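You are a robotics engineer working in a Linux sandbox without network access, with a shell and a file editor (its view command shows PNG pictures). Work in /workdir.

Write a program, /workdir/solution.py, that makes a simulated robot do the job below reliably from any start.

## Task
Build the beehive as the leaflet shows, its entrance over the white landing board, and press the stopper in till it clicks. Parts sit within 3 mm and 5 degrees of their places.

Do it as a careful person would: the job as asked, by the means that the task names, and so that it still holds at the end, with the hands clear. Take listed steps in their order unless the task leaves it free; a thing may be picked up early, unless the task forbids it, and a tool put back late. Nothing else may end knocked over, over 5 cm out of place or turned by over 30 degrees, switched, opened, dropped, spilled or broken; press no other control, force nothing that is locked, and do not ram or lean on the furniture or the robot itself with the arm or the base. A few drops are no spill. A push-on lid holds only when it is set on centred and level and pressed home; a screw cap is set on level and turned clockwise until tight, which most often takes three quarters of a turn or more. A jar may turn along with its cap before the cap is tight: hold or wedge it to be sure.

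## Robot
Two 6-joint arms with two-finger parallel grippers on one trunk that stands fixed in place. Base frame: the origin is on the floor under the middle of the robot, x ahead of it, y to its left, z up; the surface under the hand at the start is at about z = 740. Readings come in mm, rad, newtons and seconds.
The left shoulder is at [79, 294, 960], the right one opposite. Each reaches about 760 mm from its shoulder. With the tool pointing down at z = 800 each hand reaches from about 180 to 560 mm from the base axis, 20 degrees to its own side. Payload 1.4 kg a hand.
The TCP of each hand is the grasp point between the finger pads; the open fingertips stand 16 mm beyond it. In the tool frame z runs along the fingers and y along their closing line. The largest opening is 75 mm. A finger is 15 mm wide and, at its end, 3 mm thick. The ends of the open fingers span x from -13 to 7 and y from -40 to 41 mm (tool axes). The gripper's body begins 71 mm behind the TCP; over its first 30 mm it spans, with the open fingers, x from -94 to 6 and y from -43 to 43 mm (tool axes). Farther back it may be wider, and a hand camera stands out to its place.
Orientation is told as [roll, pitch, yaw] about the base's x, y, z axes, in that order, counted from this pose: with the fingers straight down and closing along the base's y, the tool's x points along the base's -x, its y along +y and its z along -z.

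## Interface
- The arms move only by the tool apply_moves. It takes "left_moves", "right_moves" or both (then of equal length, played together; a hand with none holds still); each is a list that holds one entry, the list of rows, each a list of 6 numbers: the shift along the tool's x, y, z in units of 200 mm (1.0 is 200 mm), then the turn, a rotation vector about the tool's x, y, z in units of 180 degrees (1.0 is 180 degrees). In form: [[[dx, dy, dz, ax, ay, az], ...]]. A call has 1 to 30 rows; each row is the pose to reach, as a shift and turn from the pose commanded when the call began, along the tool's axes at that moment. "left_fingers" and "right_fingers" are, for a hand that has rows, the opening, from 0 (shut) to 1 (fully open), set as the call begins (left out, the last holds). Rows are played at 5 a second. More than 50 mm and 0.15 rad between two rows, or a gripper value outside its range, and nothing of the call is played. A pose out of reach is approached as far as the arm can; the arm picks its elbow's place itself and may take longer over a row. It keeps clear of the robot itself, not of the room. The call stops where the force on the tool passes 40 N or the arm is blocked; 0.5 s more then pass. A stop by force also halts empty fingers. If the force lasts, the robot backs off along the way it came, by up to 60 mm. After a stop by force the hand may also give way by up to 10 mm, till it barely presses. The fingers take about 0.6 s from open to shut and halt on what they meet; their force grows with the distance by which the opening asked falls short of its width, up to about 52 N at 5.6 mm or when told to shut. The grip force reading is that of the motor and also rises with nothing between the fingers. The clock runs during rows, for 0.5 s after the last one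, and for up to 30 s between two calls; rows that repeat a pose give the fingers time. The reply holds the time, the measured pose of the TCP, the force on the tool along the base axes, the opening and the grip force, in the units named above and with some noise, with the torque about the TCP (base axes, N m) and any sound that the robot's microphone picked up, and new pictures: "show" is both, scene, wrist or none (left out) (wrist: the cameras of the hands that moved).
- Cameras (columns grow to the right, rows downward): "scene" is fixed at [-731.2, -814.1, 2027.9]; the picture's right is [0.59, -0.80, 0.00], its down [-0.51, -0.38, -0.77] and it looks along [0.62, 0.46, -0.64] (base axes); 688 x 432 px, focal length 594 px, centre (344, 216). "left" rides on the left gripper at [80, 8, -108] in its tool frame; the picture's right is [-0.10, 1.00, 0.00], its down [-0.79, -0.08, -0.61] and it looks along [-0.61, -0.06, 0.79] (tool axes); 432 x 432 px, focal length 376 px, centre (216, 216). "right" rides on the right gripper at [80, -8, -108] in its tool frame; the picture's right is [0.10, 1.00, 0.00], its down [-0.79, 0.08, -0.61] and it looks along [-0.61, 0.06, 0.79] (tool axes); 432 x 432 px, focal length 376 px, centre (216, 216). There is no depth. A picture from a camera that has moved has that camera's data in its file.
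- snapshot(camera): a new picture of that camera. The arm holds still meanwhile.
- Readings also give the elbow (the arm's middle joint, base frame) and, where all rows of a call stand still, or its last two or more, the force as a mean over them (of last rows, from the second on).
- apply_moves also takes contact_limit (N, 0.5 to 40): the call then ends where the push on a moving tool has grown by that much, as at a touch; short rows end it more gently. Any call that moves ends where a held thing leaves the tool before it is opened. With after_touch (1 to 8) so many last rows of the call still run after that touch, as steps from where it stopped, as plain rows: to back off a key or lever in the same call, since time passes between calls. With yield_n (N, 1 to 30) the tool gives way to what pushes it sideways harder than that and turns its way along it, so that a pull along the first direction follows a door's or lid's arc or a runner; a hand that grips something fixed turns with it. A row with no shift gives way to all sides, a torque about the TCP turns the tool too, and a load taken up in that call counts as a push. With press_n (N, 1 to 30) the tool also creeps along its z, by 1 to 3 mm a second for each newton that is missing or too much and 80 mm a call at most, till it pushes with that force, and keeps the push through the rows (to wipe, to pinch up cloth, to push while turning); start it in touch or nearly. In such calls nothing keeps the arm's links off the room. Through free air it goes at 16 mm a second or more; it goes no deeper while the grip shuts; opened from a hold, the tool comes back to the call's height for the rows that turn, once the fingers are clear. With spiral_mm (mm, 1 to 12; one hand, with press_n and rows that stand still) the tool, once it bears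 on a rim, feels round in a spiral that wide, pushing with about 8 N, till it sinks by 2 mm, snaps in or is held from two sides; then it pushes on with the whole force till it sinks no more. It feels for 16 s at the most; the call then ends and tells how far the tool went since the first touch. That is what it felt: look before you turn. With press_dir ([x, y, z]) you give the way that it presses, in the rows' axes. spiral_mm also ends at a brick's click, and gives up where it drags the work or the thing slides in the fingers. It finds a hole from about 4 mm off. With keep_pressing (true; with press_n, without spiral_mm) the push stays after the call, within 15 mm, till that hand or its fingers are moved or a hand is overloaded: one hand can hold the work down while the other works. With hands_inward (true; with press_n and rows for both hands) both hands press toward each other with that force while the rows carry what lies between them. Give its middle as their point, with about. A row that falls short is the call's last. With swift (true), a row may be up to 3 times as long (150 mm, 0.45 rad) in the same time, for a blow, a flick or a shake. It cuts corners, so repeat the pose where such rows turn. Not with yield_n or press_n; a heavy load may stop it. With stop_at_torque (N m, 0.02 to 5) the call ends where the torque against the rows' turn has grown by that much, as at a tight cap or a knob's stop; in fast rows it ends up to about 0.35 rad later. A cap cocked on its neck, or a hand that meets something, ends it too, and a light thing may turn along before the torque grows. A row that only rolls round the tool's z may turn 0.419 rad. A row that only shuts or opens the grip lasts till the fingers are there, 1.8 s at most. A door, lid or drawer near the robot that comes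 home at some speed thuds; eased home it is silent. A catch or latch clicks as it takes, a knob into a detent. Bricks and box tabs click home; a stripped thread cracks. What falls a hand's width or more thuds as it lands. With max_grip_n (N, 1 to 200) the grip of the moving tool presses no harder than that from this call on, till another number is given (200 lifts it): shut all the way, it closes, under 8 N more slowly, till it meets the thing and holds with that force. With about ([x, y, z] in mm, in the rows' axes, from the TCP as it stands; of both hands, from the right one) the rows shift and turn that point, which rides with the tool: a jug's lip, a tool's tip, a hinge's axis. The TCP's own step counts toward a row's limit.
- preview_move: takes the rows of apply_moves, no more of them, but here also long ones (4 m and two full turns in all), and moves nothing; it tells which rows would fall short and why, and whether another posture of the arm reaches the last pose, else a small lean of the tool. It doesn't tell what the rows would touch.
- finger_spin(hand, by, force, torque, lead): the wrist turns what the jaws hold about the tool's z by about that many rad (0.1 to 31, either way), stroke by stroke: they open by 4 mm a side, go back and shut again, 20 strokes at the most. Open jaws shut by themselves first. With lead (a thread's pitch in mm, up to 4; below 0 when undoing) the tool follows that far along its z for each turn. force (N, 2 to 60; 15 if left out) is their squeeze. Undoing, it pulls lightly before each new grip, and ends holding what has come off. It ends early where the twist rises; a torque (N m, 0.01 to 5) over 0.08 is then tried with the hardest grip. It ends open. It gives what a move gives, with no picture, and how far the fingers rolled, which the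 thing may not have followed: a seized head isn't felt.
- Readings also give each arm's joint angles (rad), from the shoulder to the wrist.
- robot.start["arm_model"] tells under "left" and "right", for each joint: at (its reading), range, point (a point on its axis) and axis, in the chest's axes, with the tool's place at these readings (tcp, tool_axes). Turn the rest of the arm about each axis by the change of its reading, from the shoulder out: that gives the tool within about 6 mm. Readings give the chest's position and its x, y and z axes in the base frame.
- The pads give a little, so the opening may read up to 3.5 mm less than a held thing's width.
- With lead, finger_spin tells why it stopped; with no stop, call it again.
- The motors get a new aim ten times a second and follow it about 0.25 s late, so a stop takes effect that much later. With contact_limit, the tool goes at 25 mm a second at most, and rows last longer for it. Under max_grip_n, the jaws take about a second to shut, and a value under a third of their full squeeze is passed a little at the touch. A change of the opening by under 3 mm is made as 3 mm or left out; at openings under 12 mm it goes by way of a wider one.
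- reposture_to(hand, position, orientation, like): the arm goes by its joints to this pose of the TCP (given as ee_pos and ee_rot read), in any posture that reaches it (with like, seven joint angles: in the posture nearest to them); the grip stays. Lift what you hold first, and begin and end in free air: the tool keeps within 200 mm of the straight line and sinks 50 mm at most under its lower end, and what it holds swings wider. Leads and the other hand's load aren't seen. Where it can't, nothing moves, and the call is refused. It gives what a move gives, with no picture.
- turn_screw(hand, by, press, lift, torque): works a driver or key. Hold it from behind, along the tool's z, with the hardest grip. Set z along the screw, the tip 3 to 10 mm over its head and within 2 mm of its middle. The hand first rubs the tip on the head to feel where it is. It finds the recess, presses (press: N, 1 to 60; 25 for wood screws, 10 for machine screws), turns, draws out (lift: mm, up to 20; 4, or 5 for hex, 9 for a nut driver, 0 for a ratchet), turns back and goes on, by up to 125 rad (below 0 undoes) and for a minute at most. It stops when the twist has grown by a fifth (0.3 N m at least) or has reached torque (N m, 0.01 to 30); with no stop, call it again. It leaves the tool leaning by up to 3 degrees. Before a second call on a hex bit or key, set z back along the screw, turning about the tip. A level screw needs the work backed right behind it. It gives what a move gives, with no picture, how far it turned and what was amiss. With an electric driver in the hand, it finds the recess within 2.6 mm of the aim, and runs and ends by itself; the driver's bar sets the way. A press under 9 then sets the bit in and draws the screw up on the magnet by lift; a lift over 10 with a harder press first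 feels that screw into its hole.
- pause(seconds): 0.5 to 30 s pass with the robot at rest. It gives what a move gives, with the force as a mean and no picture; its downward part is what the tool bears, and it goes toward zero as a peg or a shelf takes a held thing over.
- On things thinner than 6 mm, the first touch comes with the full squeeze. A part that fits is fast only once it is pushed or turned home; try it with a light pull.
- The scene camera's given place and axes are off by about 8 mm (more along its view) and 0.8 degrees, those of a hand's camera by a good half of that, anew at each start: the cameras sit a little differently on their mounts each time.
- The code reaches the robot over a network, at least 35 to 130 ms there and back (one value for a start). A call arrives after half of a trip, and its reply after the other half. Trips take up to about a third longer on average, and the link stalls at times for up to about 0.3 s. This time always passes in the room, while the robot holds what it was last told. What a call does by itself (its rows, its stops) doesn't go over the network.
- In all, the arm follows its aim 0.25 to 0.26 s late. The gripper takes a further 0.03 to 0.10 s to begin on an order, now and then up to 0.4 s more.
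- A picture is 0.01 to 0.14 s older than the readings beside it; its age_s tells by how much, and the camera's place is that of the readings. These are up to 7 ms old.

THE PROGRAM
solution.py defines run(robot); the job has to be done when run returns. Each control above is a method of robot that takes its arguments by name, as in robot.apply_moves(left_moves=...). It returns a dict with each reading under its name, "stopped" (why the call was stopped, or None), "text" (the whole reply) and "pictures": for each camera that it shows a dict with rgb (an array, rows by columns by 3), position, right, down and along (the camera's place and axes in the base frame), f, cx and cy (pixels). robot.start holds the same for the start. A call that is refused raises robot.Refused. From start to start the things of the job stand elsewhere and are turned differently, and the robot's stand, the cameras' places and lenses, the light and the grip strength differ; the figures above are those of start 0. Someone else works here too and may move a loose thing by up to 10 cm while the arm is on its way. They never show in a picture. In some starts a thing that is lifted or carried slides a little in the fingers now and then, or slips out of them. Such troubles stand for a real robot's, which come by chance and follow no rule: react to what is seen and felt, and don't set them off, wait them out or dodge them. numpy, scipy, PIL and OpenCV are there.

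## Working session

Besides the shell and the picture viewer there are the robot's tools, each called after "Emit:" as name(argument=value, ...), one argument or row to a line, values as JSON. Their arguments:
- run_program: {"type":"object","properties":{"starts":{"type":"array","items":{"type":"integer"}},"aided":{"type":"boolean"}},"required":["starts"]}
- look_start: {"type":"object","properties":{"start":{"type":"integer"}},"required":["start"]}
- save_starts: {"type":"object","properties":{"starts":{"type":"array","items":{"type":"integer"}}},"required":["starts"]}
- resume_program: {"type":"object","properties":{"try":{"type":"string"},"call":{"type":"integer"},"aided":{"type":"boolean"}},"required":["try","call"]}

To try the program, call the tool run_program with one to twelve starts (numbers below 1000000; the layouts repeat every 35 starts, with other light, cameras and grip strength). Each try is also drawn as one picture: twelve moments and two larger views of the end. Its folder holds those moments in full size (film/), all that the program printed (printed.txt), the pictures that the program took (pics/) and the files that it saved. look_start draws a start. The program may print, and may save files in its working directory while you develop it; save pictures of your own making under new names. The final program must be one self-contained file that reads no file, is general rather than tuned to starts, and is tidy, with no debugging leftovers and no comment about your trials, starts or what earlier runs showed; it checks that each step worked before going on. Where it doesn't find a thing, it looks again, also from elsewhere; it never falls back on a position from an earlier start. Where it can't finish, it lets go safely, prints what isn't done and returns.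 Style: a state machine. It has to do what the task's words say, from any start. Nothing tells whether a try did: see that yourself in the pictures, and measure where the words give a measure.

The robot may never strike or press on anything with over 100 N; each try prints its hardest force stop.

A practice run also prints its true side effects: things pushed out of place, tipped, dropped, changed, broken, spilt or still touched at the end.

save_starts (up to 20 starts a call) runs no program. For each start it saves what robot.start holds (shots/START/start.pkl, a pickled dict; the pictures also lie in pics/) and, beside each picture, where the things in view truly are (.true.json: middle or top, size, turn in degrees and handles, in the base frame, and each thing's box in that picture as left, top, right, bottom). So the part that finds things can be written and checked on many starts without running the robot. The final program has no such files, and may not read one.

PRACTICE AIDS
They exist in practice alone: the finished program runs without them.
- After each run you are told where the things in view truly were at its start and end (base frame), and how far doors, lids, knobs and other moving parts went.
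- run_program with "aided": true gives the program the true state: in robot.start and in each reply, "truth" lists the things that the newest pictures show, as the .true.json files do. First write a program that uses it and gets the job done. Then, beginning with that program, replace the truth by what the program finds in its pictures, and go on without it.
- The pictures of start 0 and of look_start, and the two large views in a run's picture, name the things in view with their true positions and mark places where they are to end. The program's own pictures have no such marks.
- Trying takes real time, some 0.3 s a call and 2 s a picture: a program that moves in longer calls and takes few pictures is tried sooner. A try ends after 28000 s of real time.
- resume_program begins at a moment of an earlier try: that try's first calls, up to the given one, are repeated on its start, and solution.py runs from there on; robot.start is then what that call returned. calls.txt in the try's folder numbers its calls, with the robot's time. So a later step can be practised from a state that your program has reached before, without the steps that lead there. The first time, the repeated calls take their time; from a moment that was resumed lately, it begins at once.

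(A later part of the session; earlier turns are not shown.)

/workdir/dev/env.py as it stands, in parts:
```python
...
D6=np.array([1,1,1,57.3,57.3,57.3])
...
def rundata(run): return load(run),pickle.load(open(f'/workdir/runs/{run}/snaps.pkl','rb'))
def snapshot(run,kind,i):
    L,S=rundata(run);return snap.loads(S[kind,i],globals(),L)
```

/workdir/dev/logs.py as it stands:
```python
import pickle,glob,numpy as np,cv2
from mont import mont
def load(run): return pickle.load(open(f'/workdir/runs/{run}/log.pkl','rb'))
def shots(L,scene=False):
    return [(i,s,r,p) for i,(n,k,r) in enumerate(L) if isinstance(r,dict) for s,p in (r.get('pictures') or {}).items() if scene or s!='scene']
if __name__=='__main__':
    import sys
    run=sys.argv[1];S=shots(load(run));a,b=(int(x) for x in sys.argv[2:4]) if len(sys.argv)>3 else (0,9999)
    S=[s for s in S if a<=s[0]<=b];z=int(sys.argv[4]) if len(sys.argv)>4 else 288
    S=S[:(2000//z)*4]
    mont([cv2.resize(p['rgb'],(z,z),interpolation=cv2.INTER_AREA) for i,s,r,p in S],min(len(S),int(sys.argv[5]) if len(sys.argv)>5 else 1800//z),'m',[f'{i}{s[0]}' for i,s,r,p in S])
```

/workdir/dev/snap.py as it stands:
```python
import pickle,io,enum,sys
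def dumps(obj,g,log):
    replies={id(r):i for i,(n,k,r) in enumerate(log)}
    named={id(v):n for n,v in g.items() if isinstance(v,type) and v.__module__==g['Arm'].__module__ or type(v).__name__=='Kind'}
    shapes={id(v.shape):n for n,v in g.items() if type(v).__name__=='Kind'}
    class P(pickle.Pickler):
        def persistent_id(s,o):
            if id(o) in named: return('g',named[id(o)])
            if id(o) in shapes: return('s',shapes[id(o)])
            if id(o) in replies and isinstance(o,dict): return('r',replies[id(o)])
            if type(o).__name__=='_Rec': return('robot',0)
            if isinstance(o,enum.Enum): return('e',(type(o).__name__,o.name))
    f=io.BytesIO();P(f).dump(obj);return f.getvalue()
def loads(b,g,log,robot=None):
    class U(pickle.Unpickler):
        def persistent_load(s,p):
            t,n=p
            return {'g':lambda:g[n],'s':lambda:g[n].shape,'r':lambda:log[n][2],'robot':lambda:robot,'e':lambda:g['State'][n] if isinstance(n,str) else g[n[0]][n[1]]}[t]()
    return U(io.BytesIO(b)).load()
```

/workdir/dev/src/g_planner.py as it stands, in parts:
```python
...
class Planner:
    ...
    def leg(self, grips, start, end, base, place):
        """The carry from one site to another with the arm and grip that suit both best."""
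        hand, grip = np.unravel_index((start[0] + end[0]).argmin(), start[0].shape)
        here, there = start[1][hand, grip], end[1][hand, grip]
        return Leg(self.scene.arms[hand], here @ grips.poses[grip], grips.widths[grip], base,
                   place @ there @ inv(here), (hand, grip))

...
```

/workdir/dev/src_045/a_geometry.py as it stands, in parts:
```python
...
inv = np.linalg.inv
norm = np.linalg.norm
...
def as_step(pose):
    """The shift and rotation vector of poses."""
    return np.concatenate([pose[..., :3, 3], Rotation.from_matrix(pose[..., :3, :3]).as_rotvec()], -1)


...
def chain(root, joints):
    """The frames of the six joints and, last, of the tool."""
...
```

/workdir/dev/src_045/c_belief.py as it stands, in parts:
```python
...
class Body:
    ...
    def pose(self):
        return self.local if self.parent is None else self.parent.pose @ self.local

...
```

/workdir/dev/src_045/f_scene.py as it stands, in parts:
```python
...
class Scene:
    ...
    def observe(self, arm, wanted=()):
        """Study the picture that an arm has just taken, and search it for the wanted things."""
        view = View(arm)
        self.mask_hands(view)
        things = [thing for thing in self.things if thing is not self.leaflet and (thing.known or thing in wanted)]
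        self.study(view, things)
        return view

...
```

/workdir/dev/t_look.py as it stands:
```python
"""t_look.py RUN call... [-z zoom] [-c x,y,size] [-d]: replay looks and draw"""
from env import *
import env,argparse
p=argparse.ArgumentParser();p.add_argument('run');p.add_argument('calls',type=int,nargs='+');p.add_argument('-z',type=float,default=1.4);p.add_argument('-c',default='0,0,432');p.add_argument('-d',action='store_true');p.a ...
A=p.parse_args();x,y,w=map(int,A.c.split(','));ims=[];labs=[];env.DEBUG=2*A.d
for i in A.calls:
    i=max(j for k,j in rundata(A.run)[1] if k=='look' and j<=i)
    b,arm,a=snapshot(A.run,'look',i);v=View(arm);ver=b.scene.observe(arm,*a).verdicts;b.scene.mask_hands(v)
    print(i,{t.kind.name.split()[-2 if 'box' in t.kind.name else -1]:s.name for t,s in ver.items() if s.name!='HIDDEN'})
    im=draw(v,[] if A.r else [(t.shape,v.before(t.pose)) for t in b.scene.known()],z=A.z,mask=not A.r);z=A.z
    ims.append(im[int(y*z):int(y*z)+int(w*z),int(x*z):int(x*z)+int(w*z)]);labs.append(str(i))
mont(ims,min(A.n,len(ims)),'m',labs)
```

```bash
cd /workdir; sed -n 15,68p runs/047_start16/out.txt | cut -c1-200; echo ======; sed -n 56,90p runs/047_start11/out.txt | cut -c1-200;  echo ======; sed -n 1,12p runs/047_start33/out.txt | cut -c1-200
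```

```text
CLEAR #48 t=129 
CHOOSE #48 t=129 
CLEAR #48 t=129 
CHOOSE #48 t=129 
CLEAR #48 t=129 
CHOOSE #48 t=129 
CLEAR #48 t=129 
CHOOSE #48 t=129 
EXAMINE #48 t=129 
CHOOSE #51 t=136 
EXAMINE #51 t=136 
CHOOSE #52 t=139 
  plan cost 3.3 left tilt 0 hold 0 to seat
APPROACH #52 t=139 yellow nest box
  seen SEEN [ 0.4  0.4  0.  -0.  -0.  -0.1]
  seen SEEN [ 0.5  1.1  0.  -0.  -0.  -0.1]
   NOTE call 59 stopped in row 2 (left hand): the force on the tool passed its limit at 47 N (the readings are from after the stop); 
GRASP #59 t=155 
  off grip SEEN [  4.9 -14.  -27.3   3.4   2.6   0.4]
CHOOSE #61 t=158 
  plan cost 4.8 left tilt -8 hold 1 to seat
APPROACH #61 t=158 yellow nest box
  seen SEEN [-0.3  0.1  0.  -0.   0.  -0.2]
  seen SEEN [-0.4  0.1  0.  -0.   0.  -0.2]
   NOTE call 69 stopped in row 3 (left hand): the force on the tool passed its limit at 43 N (the readings are from after the stop); 
GRASP #69 t=176 
  off grip SEEN [  7.5  -4.1 -25.1   0.3   3.3  -0.4]
CHOOSE #71 t=179 
  plan cost 5.5 left tilt 0 hold 0 to seat
APPROACH #71 t=179 yellow nest box
  seen SEEN [ 0.4  0.2  0.  -0.  -0.   0.2]
  seen SEEN [ 0.4  0.3  0.  -0.  -0.   0.2]
GRASP #78 t=196 
  off grip SEEN [ 0.5  0.9  1.2 -0.1  0.3  0.1]
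  in hand SEEN 19.8 [ 0.  -0.1  0.   0.1 -0.  -0.2]
CARRY #81 t=200 
  carried True [-50.   86.6  15. ] SEEN ['S'] [ 0.2 -0.9  0.  -0.  -0.   0.2]
  allows margin 0.53 room 22.0
ALIGN #83 t=205 
  align  S S [-2.  -0.7 12.7  0.   0.4  0.2] +- [0.9 0.3 0.7] | true [-2. -1. 12.] yaw 0 tilt 1
  allows margin 0.53 room 21.7
INSERT #85 t=209 
  mouth [ 0.1 -1.   1.8 -0.1  0.  -0.2] | true [-1.  0.  1.] yaw 0 tilt 0
  home [ 0.8  0.1  1.1  0.1 -0.1 -0.2] | true [0. 0. 0.] yaw 0 tilt 0
RELEASE #87 t=216 
CHECK #90 t=221 
  check ['S'] [ 0.8 -0.3  1.3  0.4  0.2 -0.2] | true [0. 0. 0.] yaw 0 tilt 0
221 s: the yellow nest box is in its place.
CHOOSE #90 t=221 
  plan cost 7.5 left tilt 0 hold 0 to [331.1 325. ]
APPROACH #90 t=221 entrance spout
  seen SEEN [ 92.4 -18.5   0.1   0.    0.  -13.5]
CHOOSE #91 t=228 
DRAW #91 t=228 
======
  seen SEEN [ -7.9  57.5   0.1   0.    0.  -93.6]
CHOOSE #71 t=182 
DRAW #71 t=182 
  pincher 1 cost 2.1 [ -9.   5. -28.] [70.  0.  0.] 49.01235764835937
  seen SEEN [ 0.  -0.1 -0. ]
  pinched 30.3 [ 0.   0.4 -0.   0.   0.1 -0.1]
   ELSEWHERE call 76 entrance spout [209.0, -199.0, 753.0] -90.0 1 was [[195.0, -198.0, 753.0]]
   NOTE call 76 stopped in row 3 (right hand): the held thing left the tool; 
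CHOOSE #78 t=197 
  plan cost 8.2 right tilt -24 hold 0 to [ 305.5 -174.1]
APPROACH #78 t=197 entrance spout
  seen SEEN [ 0.2  0.5  0.  -0.   0.   0.7]
  seen SEEN [ 0.2  0.7  0.  -0.   0.   1.1]
GRASP #83 t=210 
  off grip SEEN [-0.   0.8  0.1 -0.3 -0.2  0. ]
  in hand SEEN 25.5 [-6.1  0.2  6.8 -0.  -8.8 -0.1]
CARRY #85 t=214 
ALIGN #86 t=218 
  align  S None [ 0.7  0.4  6.9  0.2 -0.3 -0.2] +- [2.  2.1 0.9] 
INSERT #88 t=221 
RELEASE #89 t=224 
CHOOSE #92 t=228 
  plan cost 4.5 right tilt 18 hold 2 to seat
APPROACH #92 t=228 entrance spout
  seen SEEN [-0.1  0.   0.1 -0.   0.  -0.1]
  seen SEEN [-0.1  0.   0.1 -0.   0.  -0.1]
GRASP #97 t=238 
  off grip SEEN [-1.1 -0.3  0.2  0.1 -0.2  0.2]
  in hand SEEN 25.2 [-0.3 -0.1 -0.4  0.2  0.3 -0.2]
CARRY #99 t=242 
  carried True [0. 0. 0.] SEEN ['S', 'S'] [ 0.2 -0.2  0.  -0.   0.1 -0.1]
  allows margin 0.78 room -2.2
ALIGN #100 t=247 
  align  S S [ -0.1 -23.9  -3.6  -1.5  -0.1   0.4] +- [0.2 1.1 0.7] | true [  0.3 -21.5  -4.7] yaw 1 tilt 0
  align  S S [  1.7 -22.3  -1.7  -0.3  -0.3   0.1] +- [0.2 0.9 0.5] | true [  1.5 -19.7  -2.7] yaw 1 tilt 1
======
SURVEY #0 t=0 
CHOOSE #16 t=25 
  pincher 0 cost 2.7 [-9. 11. -8.] [70.  0.  0.] 75.0
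   ELSEWHERE call 17 brood divider [274.0, -136.0, 752.0] 173.0 0 was [[242.0, -95.0, 752.0]]
   ELSEWHERE call 18 brood divider [301.0, -170.0, 752.0] 173.0 0 was [[274.0, -136.0, 752.0]]
   ELSEWHERE call 22 brood divider [297.0, -151.0, 752.0] 172.0 0 was [[301.0, -170.0, 752.0]]
   NOTE call 24 stopped in row 4 (left hand): the force on the tool passed its limit at 40 N (the readings are from after the stop); 
   ELSEWHERE call 25 feeder cup [193.0, -193.0, 753.0] -87.0 0 was [[194.0, -185.0, 753.0]]
INJECT plate brood divider [ 272.2 -131.4  752.1] -> 172 [([295.0, -151.0, 752.0], 172.0, 0)]
  pincher 1 cost 2.1 [ -9.   5. -28.] [ 60.6 -35.    0. ] 45.999746319833065
   ELSEWHERE call 33 brood divider [280.0, -151.0, 752.0] 172.0 0 was [[295.0, -151.0, 752.0]]
   ELSEWHERE call 33 feeder cup [172.0, -186.0, 754.0] -87.0 0 was [[193.0, -186.0, 753.0]]
```

```bash
cd /workdir/dev; cat > t_calls.py <<'EOF'
from env import *
L=load(sys.argv[1]);side=sys.argv[2]
for i in range(int(sys.argv[3]),int(sys.argv[4])+1):
    n,k,r=L[i]
    if not isinstance(r,dict): print(i,r);continue
    print(i,'%.1f'%r['clock'],{a:(len(b[0]) if 'moves' in a else b) for a,b in k.items()},np.array(r[side+'_ee_pos']),np.array(r[side+'_ee_rot']),'F',np.array(r[side+'_ft_force']),r[side+'_grip_width'],np.array(r[side+'_joint angles']),r['stopped'])
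EOF
python3 t_calls.py 047_start16 left 52 79 | cut -c1-260; python3 t_look.py 047_start16 56 58 59 66 68 69 >/dev/null 2>&1
```

```text
52 139.1 {'show': 'wrist', 'left_fingers': 1.0, 'left_moves': 12} [220.6 298.6 883.3] [0.08 0.14 0.75] F [4.7 0.4 0.2] 74.8 [-0.16 -0.06  0.    2.32  1.04  1.56  0.59] None
53 143.3 {'show': 'wrist', 'left_fingers': 0.5066666666666667, 'left_moves': 17} [291.3 333.  828.7] [-0.09  0.07 -1.32] F [ 3.9 -0.1  0.4] 37.6 [ 0.07  0.18  0.    2.29  0.77  1.61 -1.25] None
54 144.8 {'show': 'none', 'left_moves': 4} [291.1 332.2 808.5] [-0.08  0.07 -1.32] F [-2. -1.  2.] 37.6 [ 0.07  0.24  0.    2.33  0.68  1.61 -1.25] None
55 147.2 {'show': 'wrist', 'left_moves': 9} [291.6 332.8 808.7] [-0.08  0.07 -1.32] F [ 0.6  0.5 -0.1] 37.6 [ 0.07  0.24  0.    2.33  0.68  1.61 -1.25] None
56 148.7 {'show': 'none', 'left_moves': 4} [293.  334.3 805. ] [-0.07  0.08 -1.31] F [-7.1 -4.  30.2] 37.0 [ 0.07  0.25  0.    2.33  0.66  1.62 -1.23] None
57 151.2 {'show': 'wrist', 'left_moves': 9} [294.5 333.7 806.8] [-0.07  0.08 -1.3 ] F [-4.4 -5.7 27.6] 37.0 [ 0.07  0.25  0.    2.33  0.66  1.63 -1.23] None
58 153.7 {'show': 'wrist', 'left_moves': 9} [292.6 333.8 805.1] [-0.07  0.09 -1.31] F [-3.7 -5.6 34. ] 37.0 [ 0.07  0.25  0.    2.33  0.66  1.63 -1.24] None
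59 154.6 {'show': 'wrist', 'left_moves': 9} [287.3 335.5 810.5] [-0.1   0.1  -1.32] F [-0.4 -0.6  2.7] 37.6 [ 0.07  0.24  0.    2.32  0.7   1.64 -1.24] stopped in row 2 (left hand): the force on the tool passed its limit at 47 N (the readings are from after th
60 156.3 {'show': 'none', 'left_fingers': 0.5066666666666667, 'left_moves': 5} [292.8 335.  809.5] [-0.08  0.09 -1.32] F [-0.2 -0.4  2.5] 37.6 [ 0.07  0.24  0.    2.32  0.68  1.64 -1.24] None
61 158.1 {'show': 'wrist', 'left_moves': 6} [300.  335.9 860.1] [-0.04  0.08 -1.32] F [-0.4 -0.7 -3.5] 37.6 [ 0.07  0.11  0.    2.23  0.87  1.63 -1.25] None
62 162.8 {'show': 'none', 'left_fingers': 0.5066666666666667, 'left_moves': 19} [278.4 312.6 833.6] [-0.03  0.08  1.1 ] F [1.3 0.1 2.4] 37.6 [-0.27  0.12  0.    2.34  0.72  1.49  0.83] None
63 164.7 {'show': 'wrist', 'left_fingers': 0.5066666666666667, 'left_moves': 6} [301.6 326.5 827.9] [0.03 0.12 1.85] F [3.6 0.6 2.2] 37.6 [-0.37  0.13  0.    2.37  0.69  1.45  1.47] None
64 165.9 {'show': 'none', 'left_moves': 3} [303.  327.  805.7] [0.03 0.13 1.84] F [-0.1  0.2  3.8] 37.6 [-0.37  0.2   0.    2.4   0.58  1.45  1.46] None
65 168.3 {'show': 'wrist', 'left_moves': 9} [303.5 326.9 805.6] [0.03 0.12 1.84] F [1.4 0.2 0.2] 37.6 [-0.37  0.21  0.    2.4   0.58  1.45  1.46] None
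66 169.8 {'show': 'none', 'left_moves': 4} [305.6 327.9 799.5] [0.03 0.13 1.84] F [-8.5  4.2 29.1] 37.8 [-0.38  0.23  0.    2.4   0.55  1.44  1.46] None
67 172.2 {'show': 'wrist', 'left_moves': 9} [307.4 328.3 801.5] [0.02 0.14 1.84] F [-4.9  6.3 25.1] 37.8 [-0.38  0.23  0.    2.39  0.56  1.43  1.45] None
68 174.6 {'show': 'wrist', 'left_moves': 9} [303.9 326.9 798.9] [0.04 0.14 1.84] F [-4.3  7.2 32.5] 37.8 [-0.38  0.24  0.    2.4   0.56  1.43  1.45] None
69 175.7 {'show': 'wrist', 'left_moves': 9} [301.9 323.9 804. ] [0.05 0.16 1.85] F [0.3 0.6 3.6] 37.6 [-0.39  0.23  0.    2.39  0.59  1.41  1.45] stopped in row 3 (left hand): the force on the tool passed its limit at 43 N (the readings are from after the stop
70 177.3 {'show': 'none', 'left_fingers': 0.5066666666666667, 'left_moves': 5} [304.3 324.9 803.6] [0.04 0.16 1.84] F [-0.6  0.5  2.8] 37.6 [-0.39  0.23  0.    2.39  0.58  1.41  1.45] None
71 179.2 {'show': 'wrist', 'left_moves': 6} [307.8 326.  854.6] [0.02 0.15 1.84] F [-0.9  1.1 -3.2] 37.6 [-0.38  0.08  0.    2.3   0.8   1.42  1.45] None
72 183.8 {'show': 'none', 'left_fingers': 0.5066666666666667, 'left_moves': 19} [278.1 336.  835.1] [-0.01  0.04 -0.59] F [1.2 1.5 0.3] 37.6 [-0.03  0.15  0.    2.29  0.74  1.59 -0.62] None
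73 185.6 {'show': 'wrist', 'left_fingers': 0.5066666666666667, 'left_moves': 6} [305.5 336.  834.3] [-0.02  0.07 -1.32] F [-3.   0.8  0.4] 37.6 [ 0.07  0.17  0.    2.28  0.74  1.64 -1.25] None
74 186.9 {'show': 'none', 'left_moves': 3} [303.5 336.3 812.2] [-0.03  0.07 -1.32] F [-0.2 -0.1  2.4] 37.6 [ 0.07  0.23  0.    2.32  0.65  1.63 -1.25] None
75 189.3 {'show': 'wrist', 'left_moves': 9} [303.6 336.8 812.6] [-0.03  0.07 -1.31] F [-0.4 -0.6  0. ] 37.6 [ 0.06  0.23  0.    2.32  0.65  1.63 -1.25] None
76 190.8 {'show': 'none', 'left_moves': 4} [302.2 336.4 780.6] [-0.03  0.07 -1.31] F [ 0.8 -0.7  3.4] 37.6 [ 0.06  0.32  0.    2.36  0.51  1.62 -1.25] None
77 193.2 {'show': 'wrist', 'left_moves': 9} [302.8 335.9 780.7] [-0.03  0.06 -1.31] F [-1.5 -0.5  0.5] 37.6 [ 0.06  0.32  0.    2.36  0.51  1.62 -1.25] None
78 195.6 {'show': 'wrist', 'left_moves': 9} [301.8 335.7 782. ] [-0.04  0.07 -1.31] F [ 1.5 -0.8  0. ] 37.6 [ 0.06  0.32  0.    2.36  0.52  1.62 -1.25] None
79 197.5 {'show': 'none', 'left_fingers': 0.0, 'left_moves': 5} [301.5 335.7 782. ] [-0.04  0.07 -1.31] F [ 2.4 -0.1  1.2] 19.8 [ 0.06  0.32  0.    2.36  0.52  1.62 -1.25] None
```

```bash
cd /workdir/dev; cat t_look.py; python3 t_look.py 047_start16 53 55 59 73 75 78 2>&1 | tail -20 | cut -c1-200; sed -n 1,15p ../runs/047_start16/out.txt | cut -c1-200
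```

```text
"""t_look.py RUN call... [-z zoom] [-c x,y,size] [-d]: replay looks and draw"""
from env import *
import env,argparse
p=argparse.ArgumentParser();p.add_argument('run');p.add_argument('calls',type=int,nargs='+');p.add_argument('-z',type=float,default=1.4);p.add_argument('-c',default='0,0,432');p.add_argument('-d',action='store_true');p.add_argument('-n',type=int,default=3);p.add_argument('-r',action='store_true')
A=p.parse_args();x,y,w=map(int,A.c.split(','));ims=[];labs=[];env.DEBUG=2*A.d
for i in A.calls:
    i=max(j for k,j in rundata(A.run)[1] if k=='look' and j<=i)
    b,arm,a=snapshot(A.run,'look',i);v=View(arm);ver=b.scene.observe(arm,*a).verdicts;b.scene.mask_hands(v)
    print(i,{t.kind.name.split()[-2 if 'box' in t.kind.name else -1]:s.name for t,s in ver.items() if s.name!='HIDDEN'})
    im=draw(v,[] if A.r else [(t.shape,v.before(t.pose)) for t in b.scene.known()],z=A.z,mask=not A.r);z=A.z
    ims.append(im[int(y*z):int(y*z)+int(w*z),int(x*z):int(x*z)+int(w*z)]);labs.append(str(i))
mont(ims,min(A.n,len(ims)),'m',labs)
53 {'nest': 'SEEN'}
55 {'nest': 'SEEN'}
59 {'nest': 'SEEN'}
73 {'nest': 'SEEN', 'brood': 'SEEN'}
75 {'nest': 'SEEN', 'brood': 'SEEN'}
78 {'nest': 'SEEN'}
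SURVEY #0 t=0 
CHOOSE #16 t=27 
  pincher 1 cost 2.9 [ -9.  11. -16.] [60.6 35.   0. ] 75.0
   ELSEWHERE call 22 brood divider [211.0, -219.0, 752.0] -87.0 0 was [[243.0, -217.0, 752.0]]
   ELSEWHERE call 23 brood divider [145.0, -221.0, 752.0] -88.0 0 was [[211.0, -219.0, 752.0]]
   ELSEWHERE call 24 brood divider [148.0, -218.0, 752.0] -88.0 0 was [[145.0, -221.0, 752.0]]
INJECT plate brood divider [ 245.2 -217.7  752.1] -> 180 [([148.0, -218.0, 752.0], -88.0, 0)]
  pincher 0 cost 2.3 [-9.  8. -8.] [70.  0.  0.] 58.646081472225944
   ELSEWHERE call 34 entrance spout [289.0, -4.0, 753.0] 180.0 0 was [[293.0, -2.0, 753.0]]
   ELSEWHERE call 35 entrance spout [200.0, -4.0, 753.0] 179.0 0 was [[289.0, -4.0, 753.0]]
INJECT plate entrance spout [296.6  -1.4 752.9] -> 189 [([199.0, -4.0, 753.0], 179.0, 0)]
  pincher 1 cost 1.9 [ -9.   5. -22.] [70.  0.  0.] 45.98074437302925
   ELSEWHERE call 45 feeder cup [174.0, -91.0, 754.0] 12.0 0 was [[203.0, -89.0, 754.0]]
INJECT plate feeder cup [206.  -88.  753.5] -> 178 [([176.0, -88.0, 753.0], 13.0, 0), ([487.0, -237.0, 753.0], -138.0, 0)]
CLEAR #48 t=129 
```

View /workdir/pics/m.png

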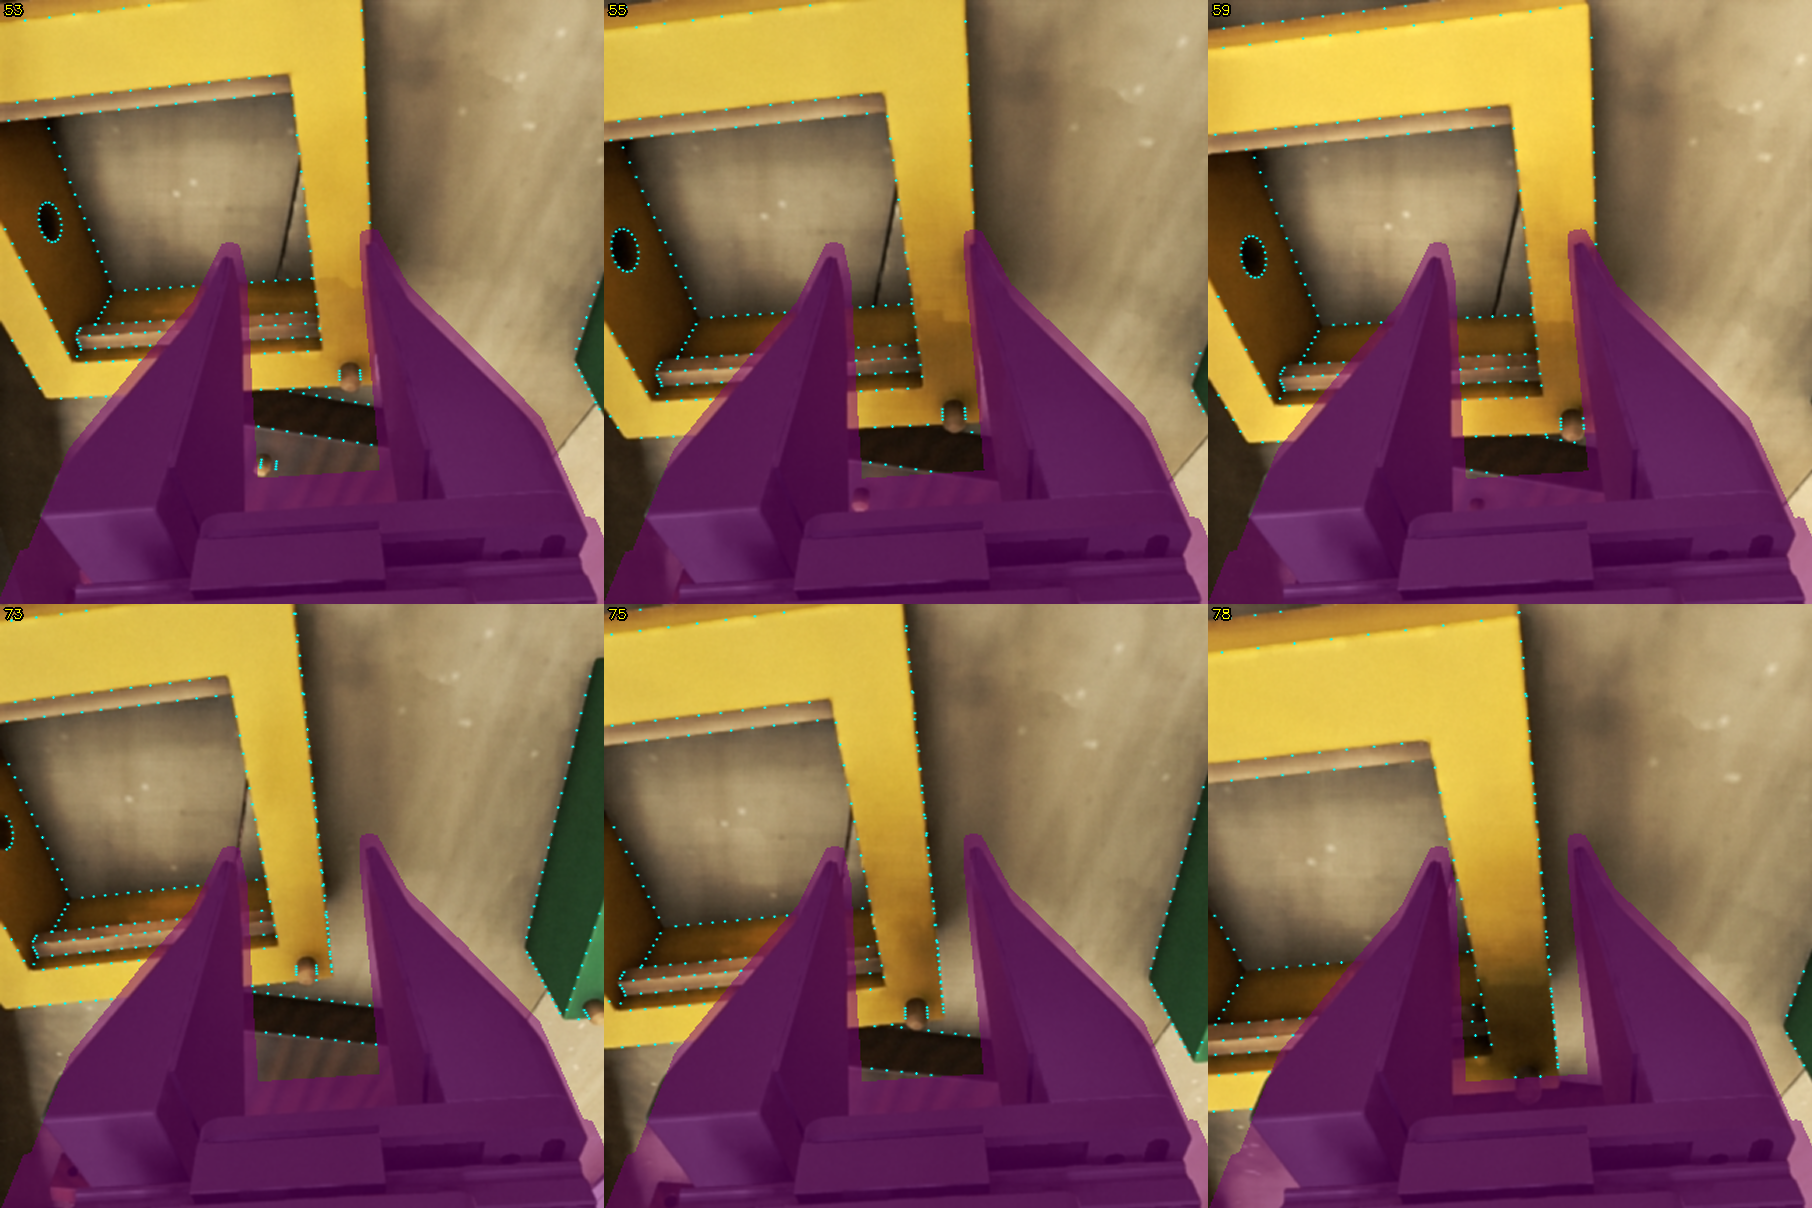

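```bash
cd /workdir/dev; cat > t_slack.py <<'EOF'
from env import *
run,side=sys.argv[1:3];L,S=rundata(run)
np.set_printoptions(precision=0)
for k,i in sorted(S,key=lambda x:x[1]):
    if k=='look' and int(sys.argv[3])<=i<=int(sys.argv[4]):
        b,arm,a=snapshot(run,k,i)
        if arm.side==side: print(i,'slack',1e3*arm.slack,'aim-motors',1e3*(arm.aim-arm.motors),'cmd-meas',(arm.command-chain(arm.root,arm.motors)[-1])[:3,3])
EOF
python3 t_slack.py 047_start16 left 16 90; python3 t_calls.py 047_start16 left 27 38 | cut -c1-230
```

```text
29 slack [ 0. -3. -3. -1.  0.  0.] aim-motors [ 0. 14.  9. -7. -5.  1.] cmd-meas [-3.  2. -7.]
51 slack [-7. 20. 11.  7. -3.  1.] aim-motors [ -0.  -8.   9. -11.  10.   4.] cmd-meas [ 0.  1. -1.]
52 slack [-7. 20. 11.  7. -3.  1.] aim-motors [  9. -11.  10.   7. -13.   4.] cmd-meas [-4. -1.  1.]
53 slack [-7. 20. 11.  7. -3.  1.] aim-motors [ -1. -13.  10. -13.   8.  -4.] cmd-meas [1. 1. 1.]
55 slack [-2.  5.  4.  5. -3.  1.] aim-motors [ 1.  1. -3. -0. -1.  0.] cmd-meas [ 1. -0.  0.]
59 slack [ 0. -3. -3. -1.  0.  0.] aim-motors [0. 0. 0. 0. 0. 0.] cmd-meas [0. 0. 0.]
61 slack [ 0. -3. -3. -1.  0.  0.] aim-motors [  1.  -7. -34.  59.  -2.  -3.] cmd-meas [-1. -0. 10.]
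63 slack [ 0. -3. -3. -1.  0.  0.] aim-motors [ -1. -10.  -6.  40.  10.   9.] cmd-meas [-6. -1.  3.]
65 slack [ -1. -21.  -5.  16.  13.   0.] aim-motors [ -3. -26. -10.  51.  21.   0.] cmd-meas [-5.  1.  7.]
69 slack [ 0. -3. -3. -1.  0.  0.] aim-motors [0. 0. 0. 0. 0. 0.] cmd-meas [0. 0. 0.]
71 slack [ 0. -3. -3. -1.  0.  0.] aim-motors [  5. -19. -21.  43.  -9.  -3.] cmd-meas [ 0. -0. 10.]
73 slack [ 0. -3. -3. -1.  0.  0.] aim-motors [  3. -11. -13.  18. -14. -15.] cmd-meas [ 3. -2.  4.]
75 slack [  1. -17.  -4.  15. -13.  -0.] aim-motors [  4. -21.  -5.  23. -21.  -2.] cmd-meas [-0. -2.  5.]
78 slack [ -0. -27.  -3.  23. -16.  -0.] aim-motors [ -0. -30.  -2.  26. -20.  -1.] cmd-meas [-0. -3.  7.]
81 slack [ -0. -27.  -3.  23. -16.  -0.] aim-motors [  6. -40. -18.  52. -13.  -5.] cmd-meas [-0. -1. 13.]
82 slack [ -0. -27.  -3.  23. -16.  -0.] aim-motors [  4. -21. -23.  51. -26.  -2.] cmd-meas [-4. -1. 11.]
85 slack [ -0. -27.  -4.  22. -17.  -1.] aim-motors [  1. -39. -12.  42. -18.  -4.] cmd-meas [-2. -2. 18.]
87 slack [ -0. -27.  -4.  22. -17.  -1.] aim-motors [  1.  -4.  12.  28. -39.   1.] cmd-meas [-12.   0.  -1.]
90 slack [ -0. -27.  -4.  22. -17.  -1.] aim-motors [  1. -41. -16.  29. -18.  -2.] cmd-meas [-0. -3. 19.]
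27 76.8 {'show': 'none', 'right_moves': 8} [219.7 526.2 988.3] [ 0.02 -0.03  0.2 ] F [0.4 0.5 0.3] 75.0 [-0.86  0.11  0.    1.67  1.32  1.57 -0.65] None
28 77.6 {'show': 'none', 'right_moves': 1} [219.7 526.2 988.3] [ 0.02 -0.03  0.2 ] F [ 0.7 -0.5  0.1] 75.0 [-0.86  0.11  0.    1.67  1.32  1.57 -0.65] None
29 82.8 {'show': 'wrist', 'left_fingers': 0.7819477529630126, 'left_moves': 21} [298.4   2.5 808.8] [ 0.05  0.15 -0.02] F [ 3.5 -2.5  1.8] 59.0 [0.79 0.82 0.   1.4  1.07 1.5  0.76] None
30 85.3 {'show': 'none', 'left_moves': 9} [308.5   0.3 770. ] [ 0.04  0.48 -0.01] F [-10.1   6.9   3.3] 59.0 [0.7  1.23 0.   0.92 1.4  1.31 0.62] None
31 87.7 {'show': 'wrist', 'left_moves': 9} [308.8  -0.5 769.4] [ 0.04  0.48 -0.01] F [ 2.7 -2.1  1. ] 59.0 [0.7  1.23 0.   0.92 1.4  1.3  0.63] None
32 90.1 {'show': 'wrist', 'left_moves': 9} [308.6  -0.4 769.2] [ 0.04  0.48 -0.02] F [ 3.  -3.   1.1] 59.0 [0.7  1.23 0.   0.92 1.4  1.3  0.62] None
33 92.6 {'show': 'wrist', 'left_moves': 9} [308.5  -0.3 769. ] [ 0.04  0.48 -0.01] F [ 7.2 -6.2  3. ] 58.7 [0.7  1.23 0.   0.93 1.39 1.3  0.62] None
34 95.4 {'show': 'none', 'max_grip_n': 10, 'left_fingers': 0.0, 'left_moves': 5} [307.8   2.2 766.4] [ 0.05  0.48 -0.01] F [-0.2  0.4  2.3] 38.5 [0.7  1.23 0.   0.93 1.4  1.31 0.62] None
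35 98.8 {'show': 'none', 'left_moves': 14} [215.5   4.  759.9] [ 0.05  0.43 -0.02] F [ 6.  -2.8  2.4] 38.7 [0.86 0.92 0.   1.56 0.99 1.29 0.78] None
36 101.2 {'show': 'none', 'left_moves': 9} [215.3   4.1 759.8] [ 0.05  0.43 -0.02] F [ 3.5 -1.7  3.6] 38.7 [0.86 0.92 0.   1.55 1.   1.29 0.78] None
37 103.0 {'show': 'none', 'max_grip_n': 200, 'left_fingers': 0.7819477529630126, 'left_moves': 5} [213.4   0.4 761.5] [ 0.04  0.43 -0.03] F [ 3.9 -3.2  4.5] 58.5 [0.87 0.92 0.   1.55 0.99 1.28 0.78] None
38 104.8 {'show': 'wrist', 'left_moves': 6} [216.2   8.3 801.9] [ 0.09  0.5  -0.  ] F [-4.3  3.  -1.7] 58.7 [0.84 0.9  0.   1.46 1.2  1.27 0.75] None
```

```bash
cd /workdir/dev; cat > t_off.py <<'EOF'
from env import *
import env
run,side=sys.argv[1:3];L,S=rundata(run)
np.set_printoptions(precision=1)
for k,i in sorted(S,key=lambda x:x[1]):
    if k=='look' and int(sys.argv[3])<=i<=int(sys.argv[4]):
        b,arm,a=snapshot(run,k,i)
        if arm.side==side and b.leg:
            o=as_step(inv(b.part.pose@b.leg.grip)@arm.pose)*D6;b.scene.observe(arm,*a)
            print(i,'before',o,'after',as_step(inv(b.part.pose@b.leg.grip)@arm.pose)*D6,'\n     err',(1e3*arm.errors).round().tolist(), 'orth', norm(arm.parent.pose[:3,:3]@arm.parent.pose[:3,:3].T-np.eye(3)), as_step(inv(arm.root)@arm.parent.pose)*D6)
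EOF
python3 t_off.py 047_start16 left 50 80
```

```text
53 before [  1.2 -10.  -47.8   2.5   0.7   0.5] after [  2.1 -10.1 -46.3   2.7   0.7   0.3] 
     err [[5.0, -1.0, -1.0, -58.0, -42.0, 25.0], [0.0, 0.0, 2.0, 16.0, 45.0, 0.0], [-2.0, -1.0, 1.0, -0.0, -1.0, -1.0], [1.0, 1.0, 1.0, -1.0, 1.0, 0.0]] orth 5.407145909020656e-15 [-9.1  5.8  2.4  0.1 -0.3  0. ]
55 before [  1.1  -9.3 -27.    2.1   0.7   0.5] after [  1.2  -9.5 -26.    2.2   0.7   0.4] 
     err [[5.0, -1.0, -3.0, -52.0, -43.0, 24.0], [0.0, 0.0, 1.0, 16.0, 42.0, 0.0], [-2.0, -1.0, 0.0, -1.0, -1.0, -1.0], [1.0, 1.0, 2.0, -2.0, 1.0, 0.0]] orth 5.528870942399779e-15 [-9.1  5.9  0.9  0.1 -0.2  0. ]
59 before [  4.9 -13.  -27.4   3.2   2.6   0.4] after [  4.9 -14.  -27.3   3.4   2.6   0.4] 
     err [[5.0, -1.0, -2.0, -51.0, -43.0, 24.0], [0.0, 0.0, 0.0, 15.0, 47.0, 0.0], [-2.0, -1.0, 0.0, -1.0, -1.0, -1.0], [0.0, 1.0, 2.0, 0.0, -0.0, 0.0]] orth 6.1253767545452145e-15 [-9.1  6.   1.   0.1 -0.2  0. ]
61 before [  1.   -1.4 -77.6   0.3   1.2   0.5] after [  0.7   0.4 -76.8   0.2   1.1   0.7] 
     err [[6.0, -2.0, -2.0, -52.0, -44.0, 23.0], [0.0, 0.0, 0.0, 15.0, 50.0, 0.0], [-2.0, -1.0, -0.0, -1.0, -1.0, -1.0], [0.0, 1.0, 2.0, -2.0, -0.0, 1.0]] orth 7.516794142965597e-15 [-8.9  5.9  0.6  0.1 -0.2  0. ]
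63 before [  8.4  -5.1 -50.3   1.4   1.    0.1] after [  8.9  -4.1 -49.4   1.3   1.1  -0.4] 
     err [[5.0, -2.0, 1.0, -51.0, -43.0, 23.0], [0.0, 0.0, 0.0, 15.0, 42.0, 0.0], [-2.0, -1.0, 0.0, -1.0, -1.0, -0.0], [0.0, 1.0, 1.0, 0.0, -1.0, 3.0]] orth 7.928583279828784e-15 [-8.5  5.7  0.2  0.  -0.2  0. ]
65 before [  5.7  -6.6 -27.3   1.4   1.    0.1] after [  5.8  -6.4 -27.1   1.4   1.    0.1] 
     err [[5.0, -2.0, 1.0, -51.0, -43.0, 23.0], [0.0, 0.0, 0.0, 15.0, 43.0, 0.0], [-2.0, -1.0, 0.0, -1.0, -1.0, -0.0], [0.0, 1.0, 1.0, 0.0, -1.0, 2.0]] orth 8.048929919534075e-15 [-8.5  5.6  0.2  0.  -0.2  0. ]
69 before [  7.6  -4.3 -25.1   0.3   3.3  -0.3] after [  7.5  -4.1 -25.1   0.3   3.3  -0.4] 
     err [[5.0, -2.0, 2.0, -52.0, -43.0, 23.0], [0.0, 0.0, -0.0, 15.0, 43.0, 0.0], [-2.0, -1.0, 0.0, -1.0, -1.0, -0.0], [0.0, 1.0, 1.0, -0.0, -1.0, 3.0]] orth 8.501731097503218e-15 [-8.6  5.6  0.3  0.  -0.2  0. ]
71 before [ 14.2 -10.3 -75.6   1.9   2.8   0.1] after [ 13.8 -10.3 -75.8   2.    2.7  -0.3] 
     err [[5.0, -2.0, 2.0, -51.0, -42.0, 23.0], [0.0, 0.0, -0.0, 15.0, 44.0, 0.0], [-2.0, -1.0, 0.0, -1.0, -1.0, -0.0], [1.0, 0.0, 0.0, -0.0, 0.0, 3.0]] orth 8.884560877620642e-15 [-8.7  5.6  0.3  0.  -0.2  0. ]
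73 before [ -0.3   5.3 -52.   -1.1   0.8   0.1] after [  0.4   4.3 -51.1  -1.    0.9   0.3] 
     err [[5.0, -2.0, 3.0, -52.0, -43.0, 24.0], [0.0, 0.0, -0.0, 14.0, 41.0, 0.0], [-2.0, -0.0, -0.0, -1.0, -1.0, -0.0], [0.0, 1.0, 2.0, -1.0, 1.0, -1.0]] orth 9.008556760888111e-15 [-8.6  5.8  0.2  0.  -0.1  0. ]
75 before [  1.4   3.1 -29.4  -0.6   0.9   0.1] after [  1.1   2.9 -29.3  -0.6   0.9   0.3] 
     err [[5.0, -2.0, 3.0, -52.0, -43.0, 24.0], [0.0, 0.0, -0.0, 14.0, 41.0, 0.0], [-2.0, -0.0, 0.0, -1.0, -1.0, -1.0], [-1.0, 1.0, 2.0, -1.0, -1.0, -2.0]] orth 1.0077989790198697e-14 [-8.7  5.8  0.3  0.  -0.1  0. ]
78 before [ 0.6  0.9  1.1 -0.1  0.3 -0. ] after [ 0.5  0.9  1.2 -0.1  0.3  0.1] 
     err [[5.0, -2.0, 3.0, -52.0, -43.0, 24.0], [0.0, 0.0, -0.0, 14.0, 40.0, 0.0], [-2.0, -0.0, 0.0, -1.0, -1.0, -1.0], [-1.0, 1.0, 2.0, -0.0, -1.0, -3.0]] orth 9.407463487053378e-15 [-8.7  5.8  0.3  0.  -0.1  0. ]
```

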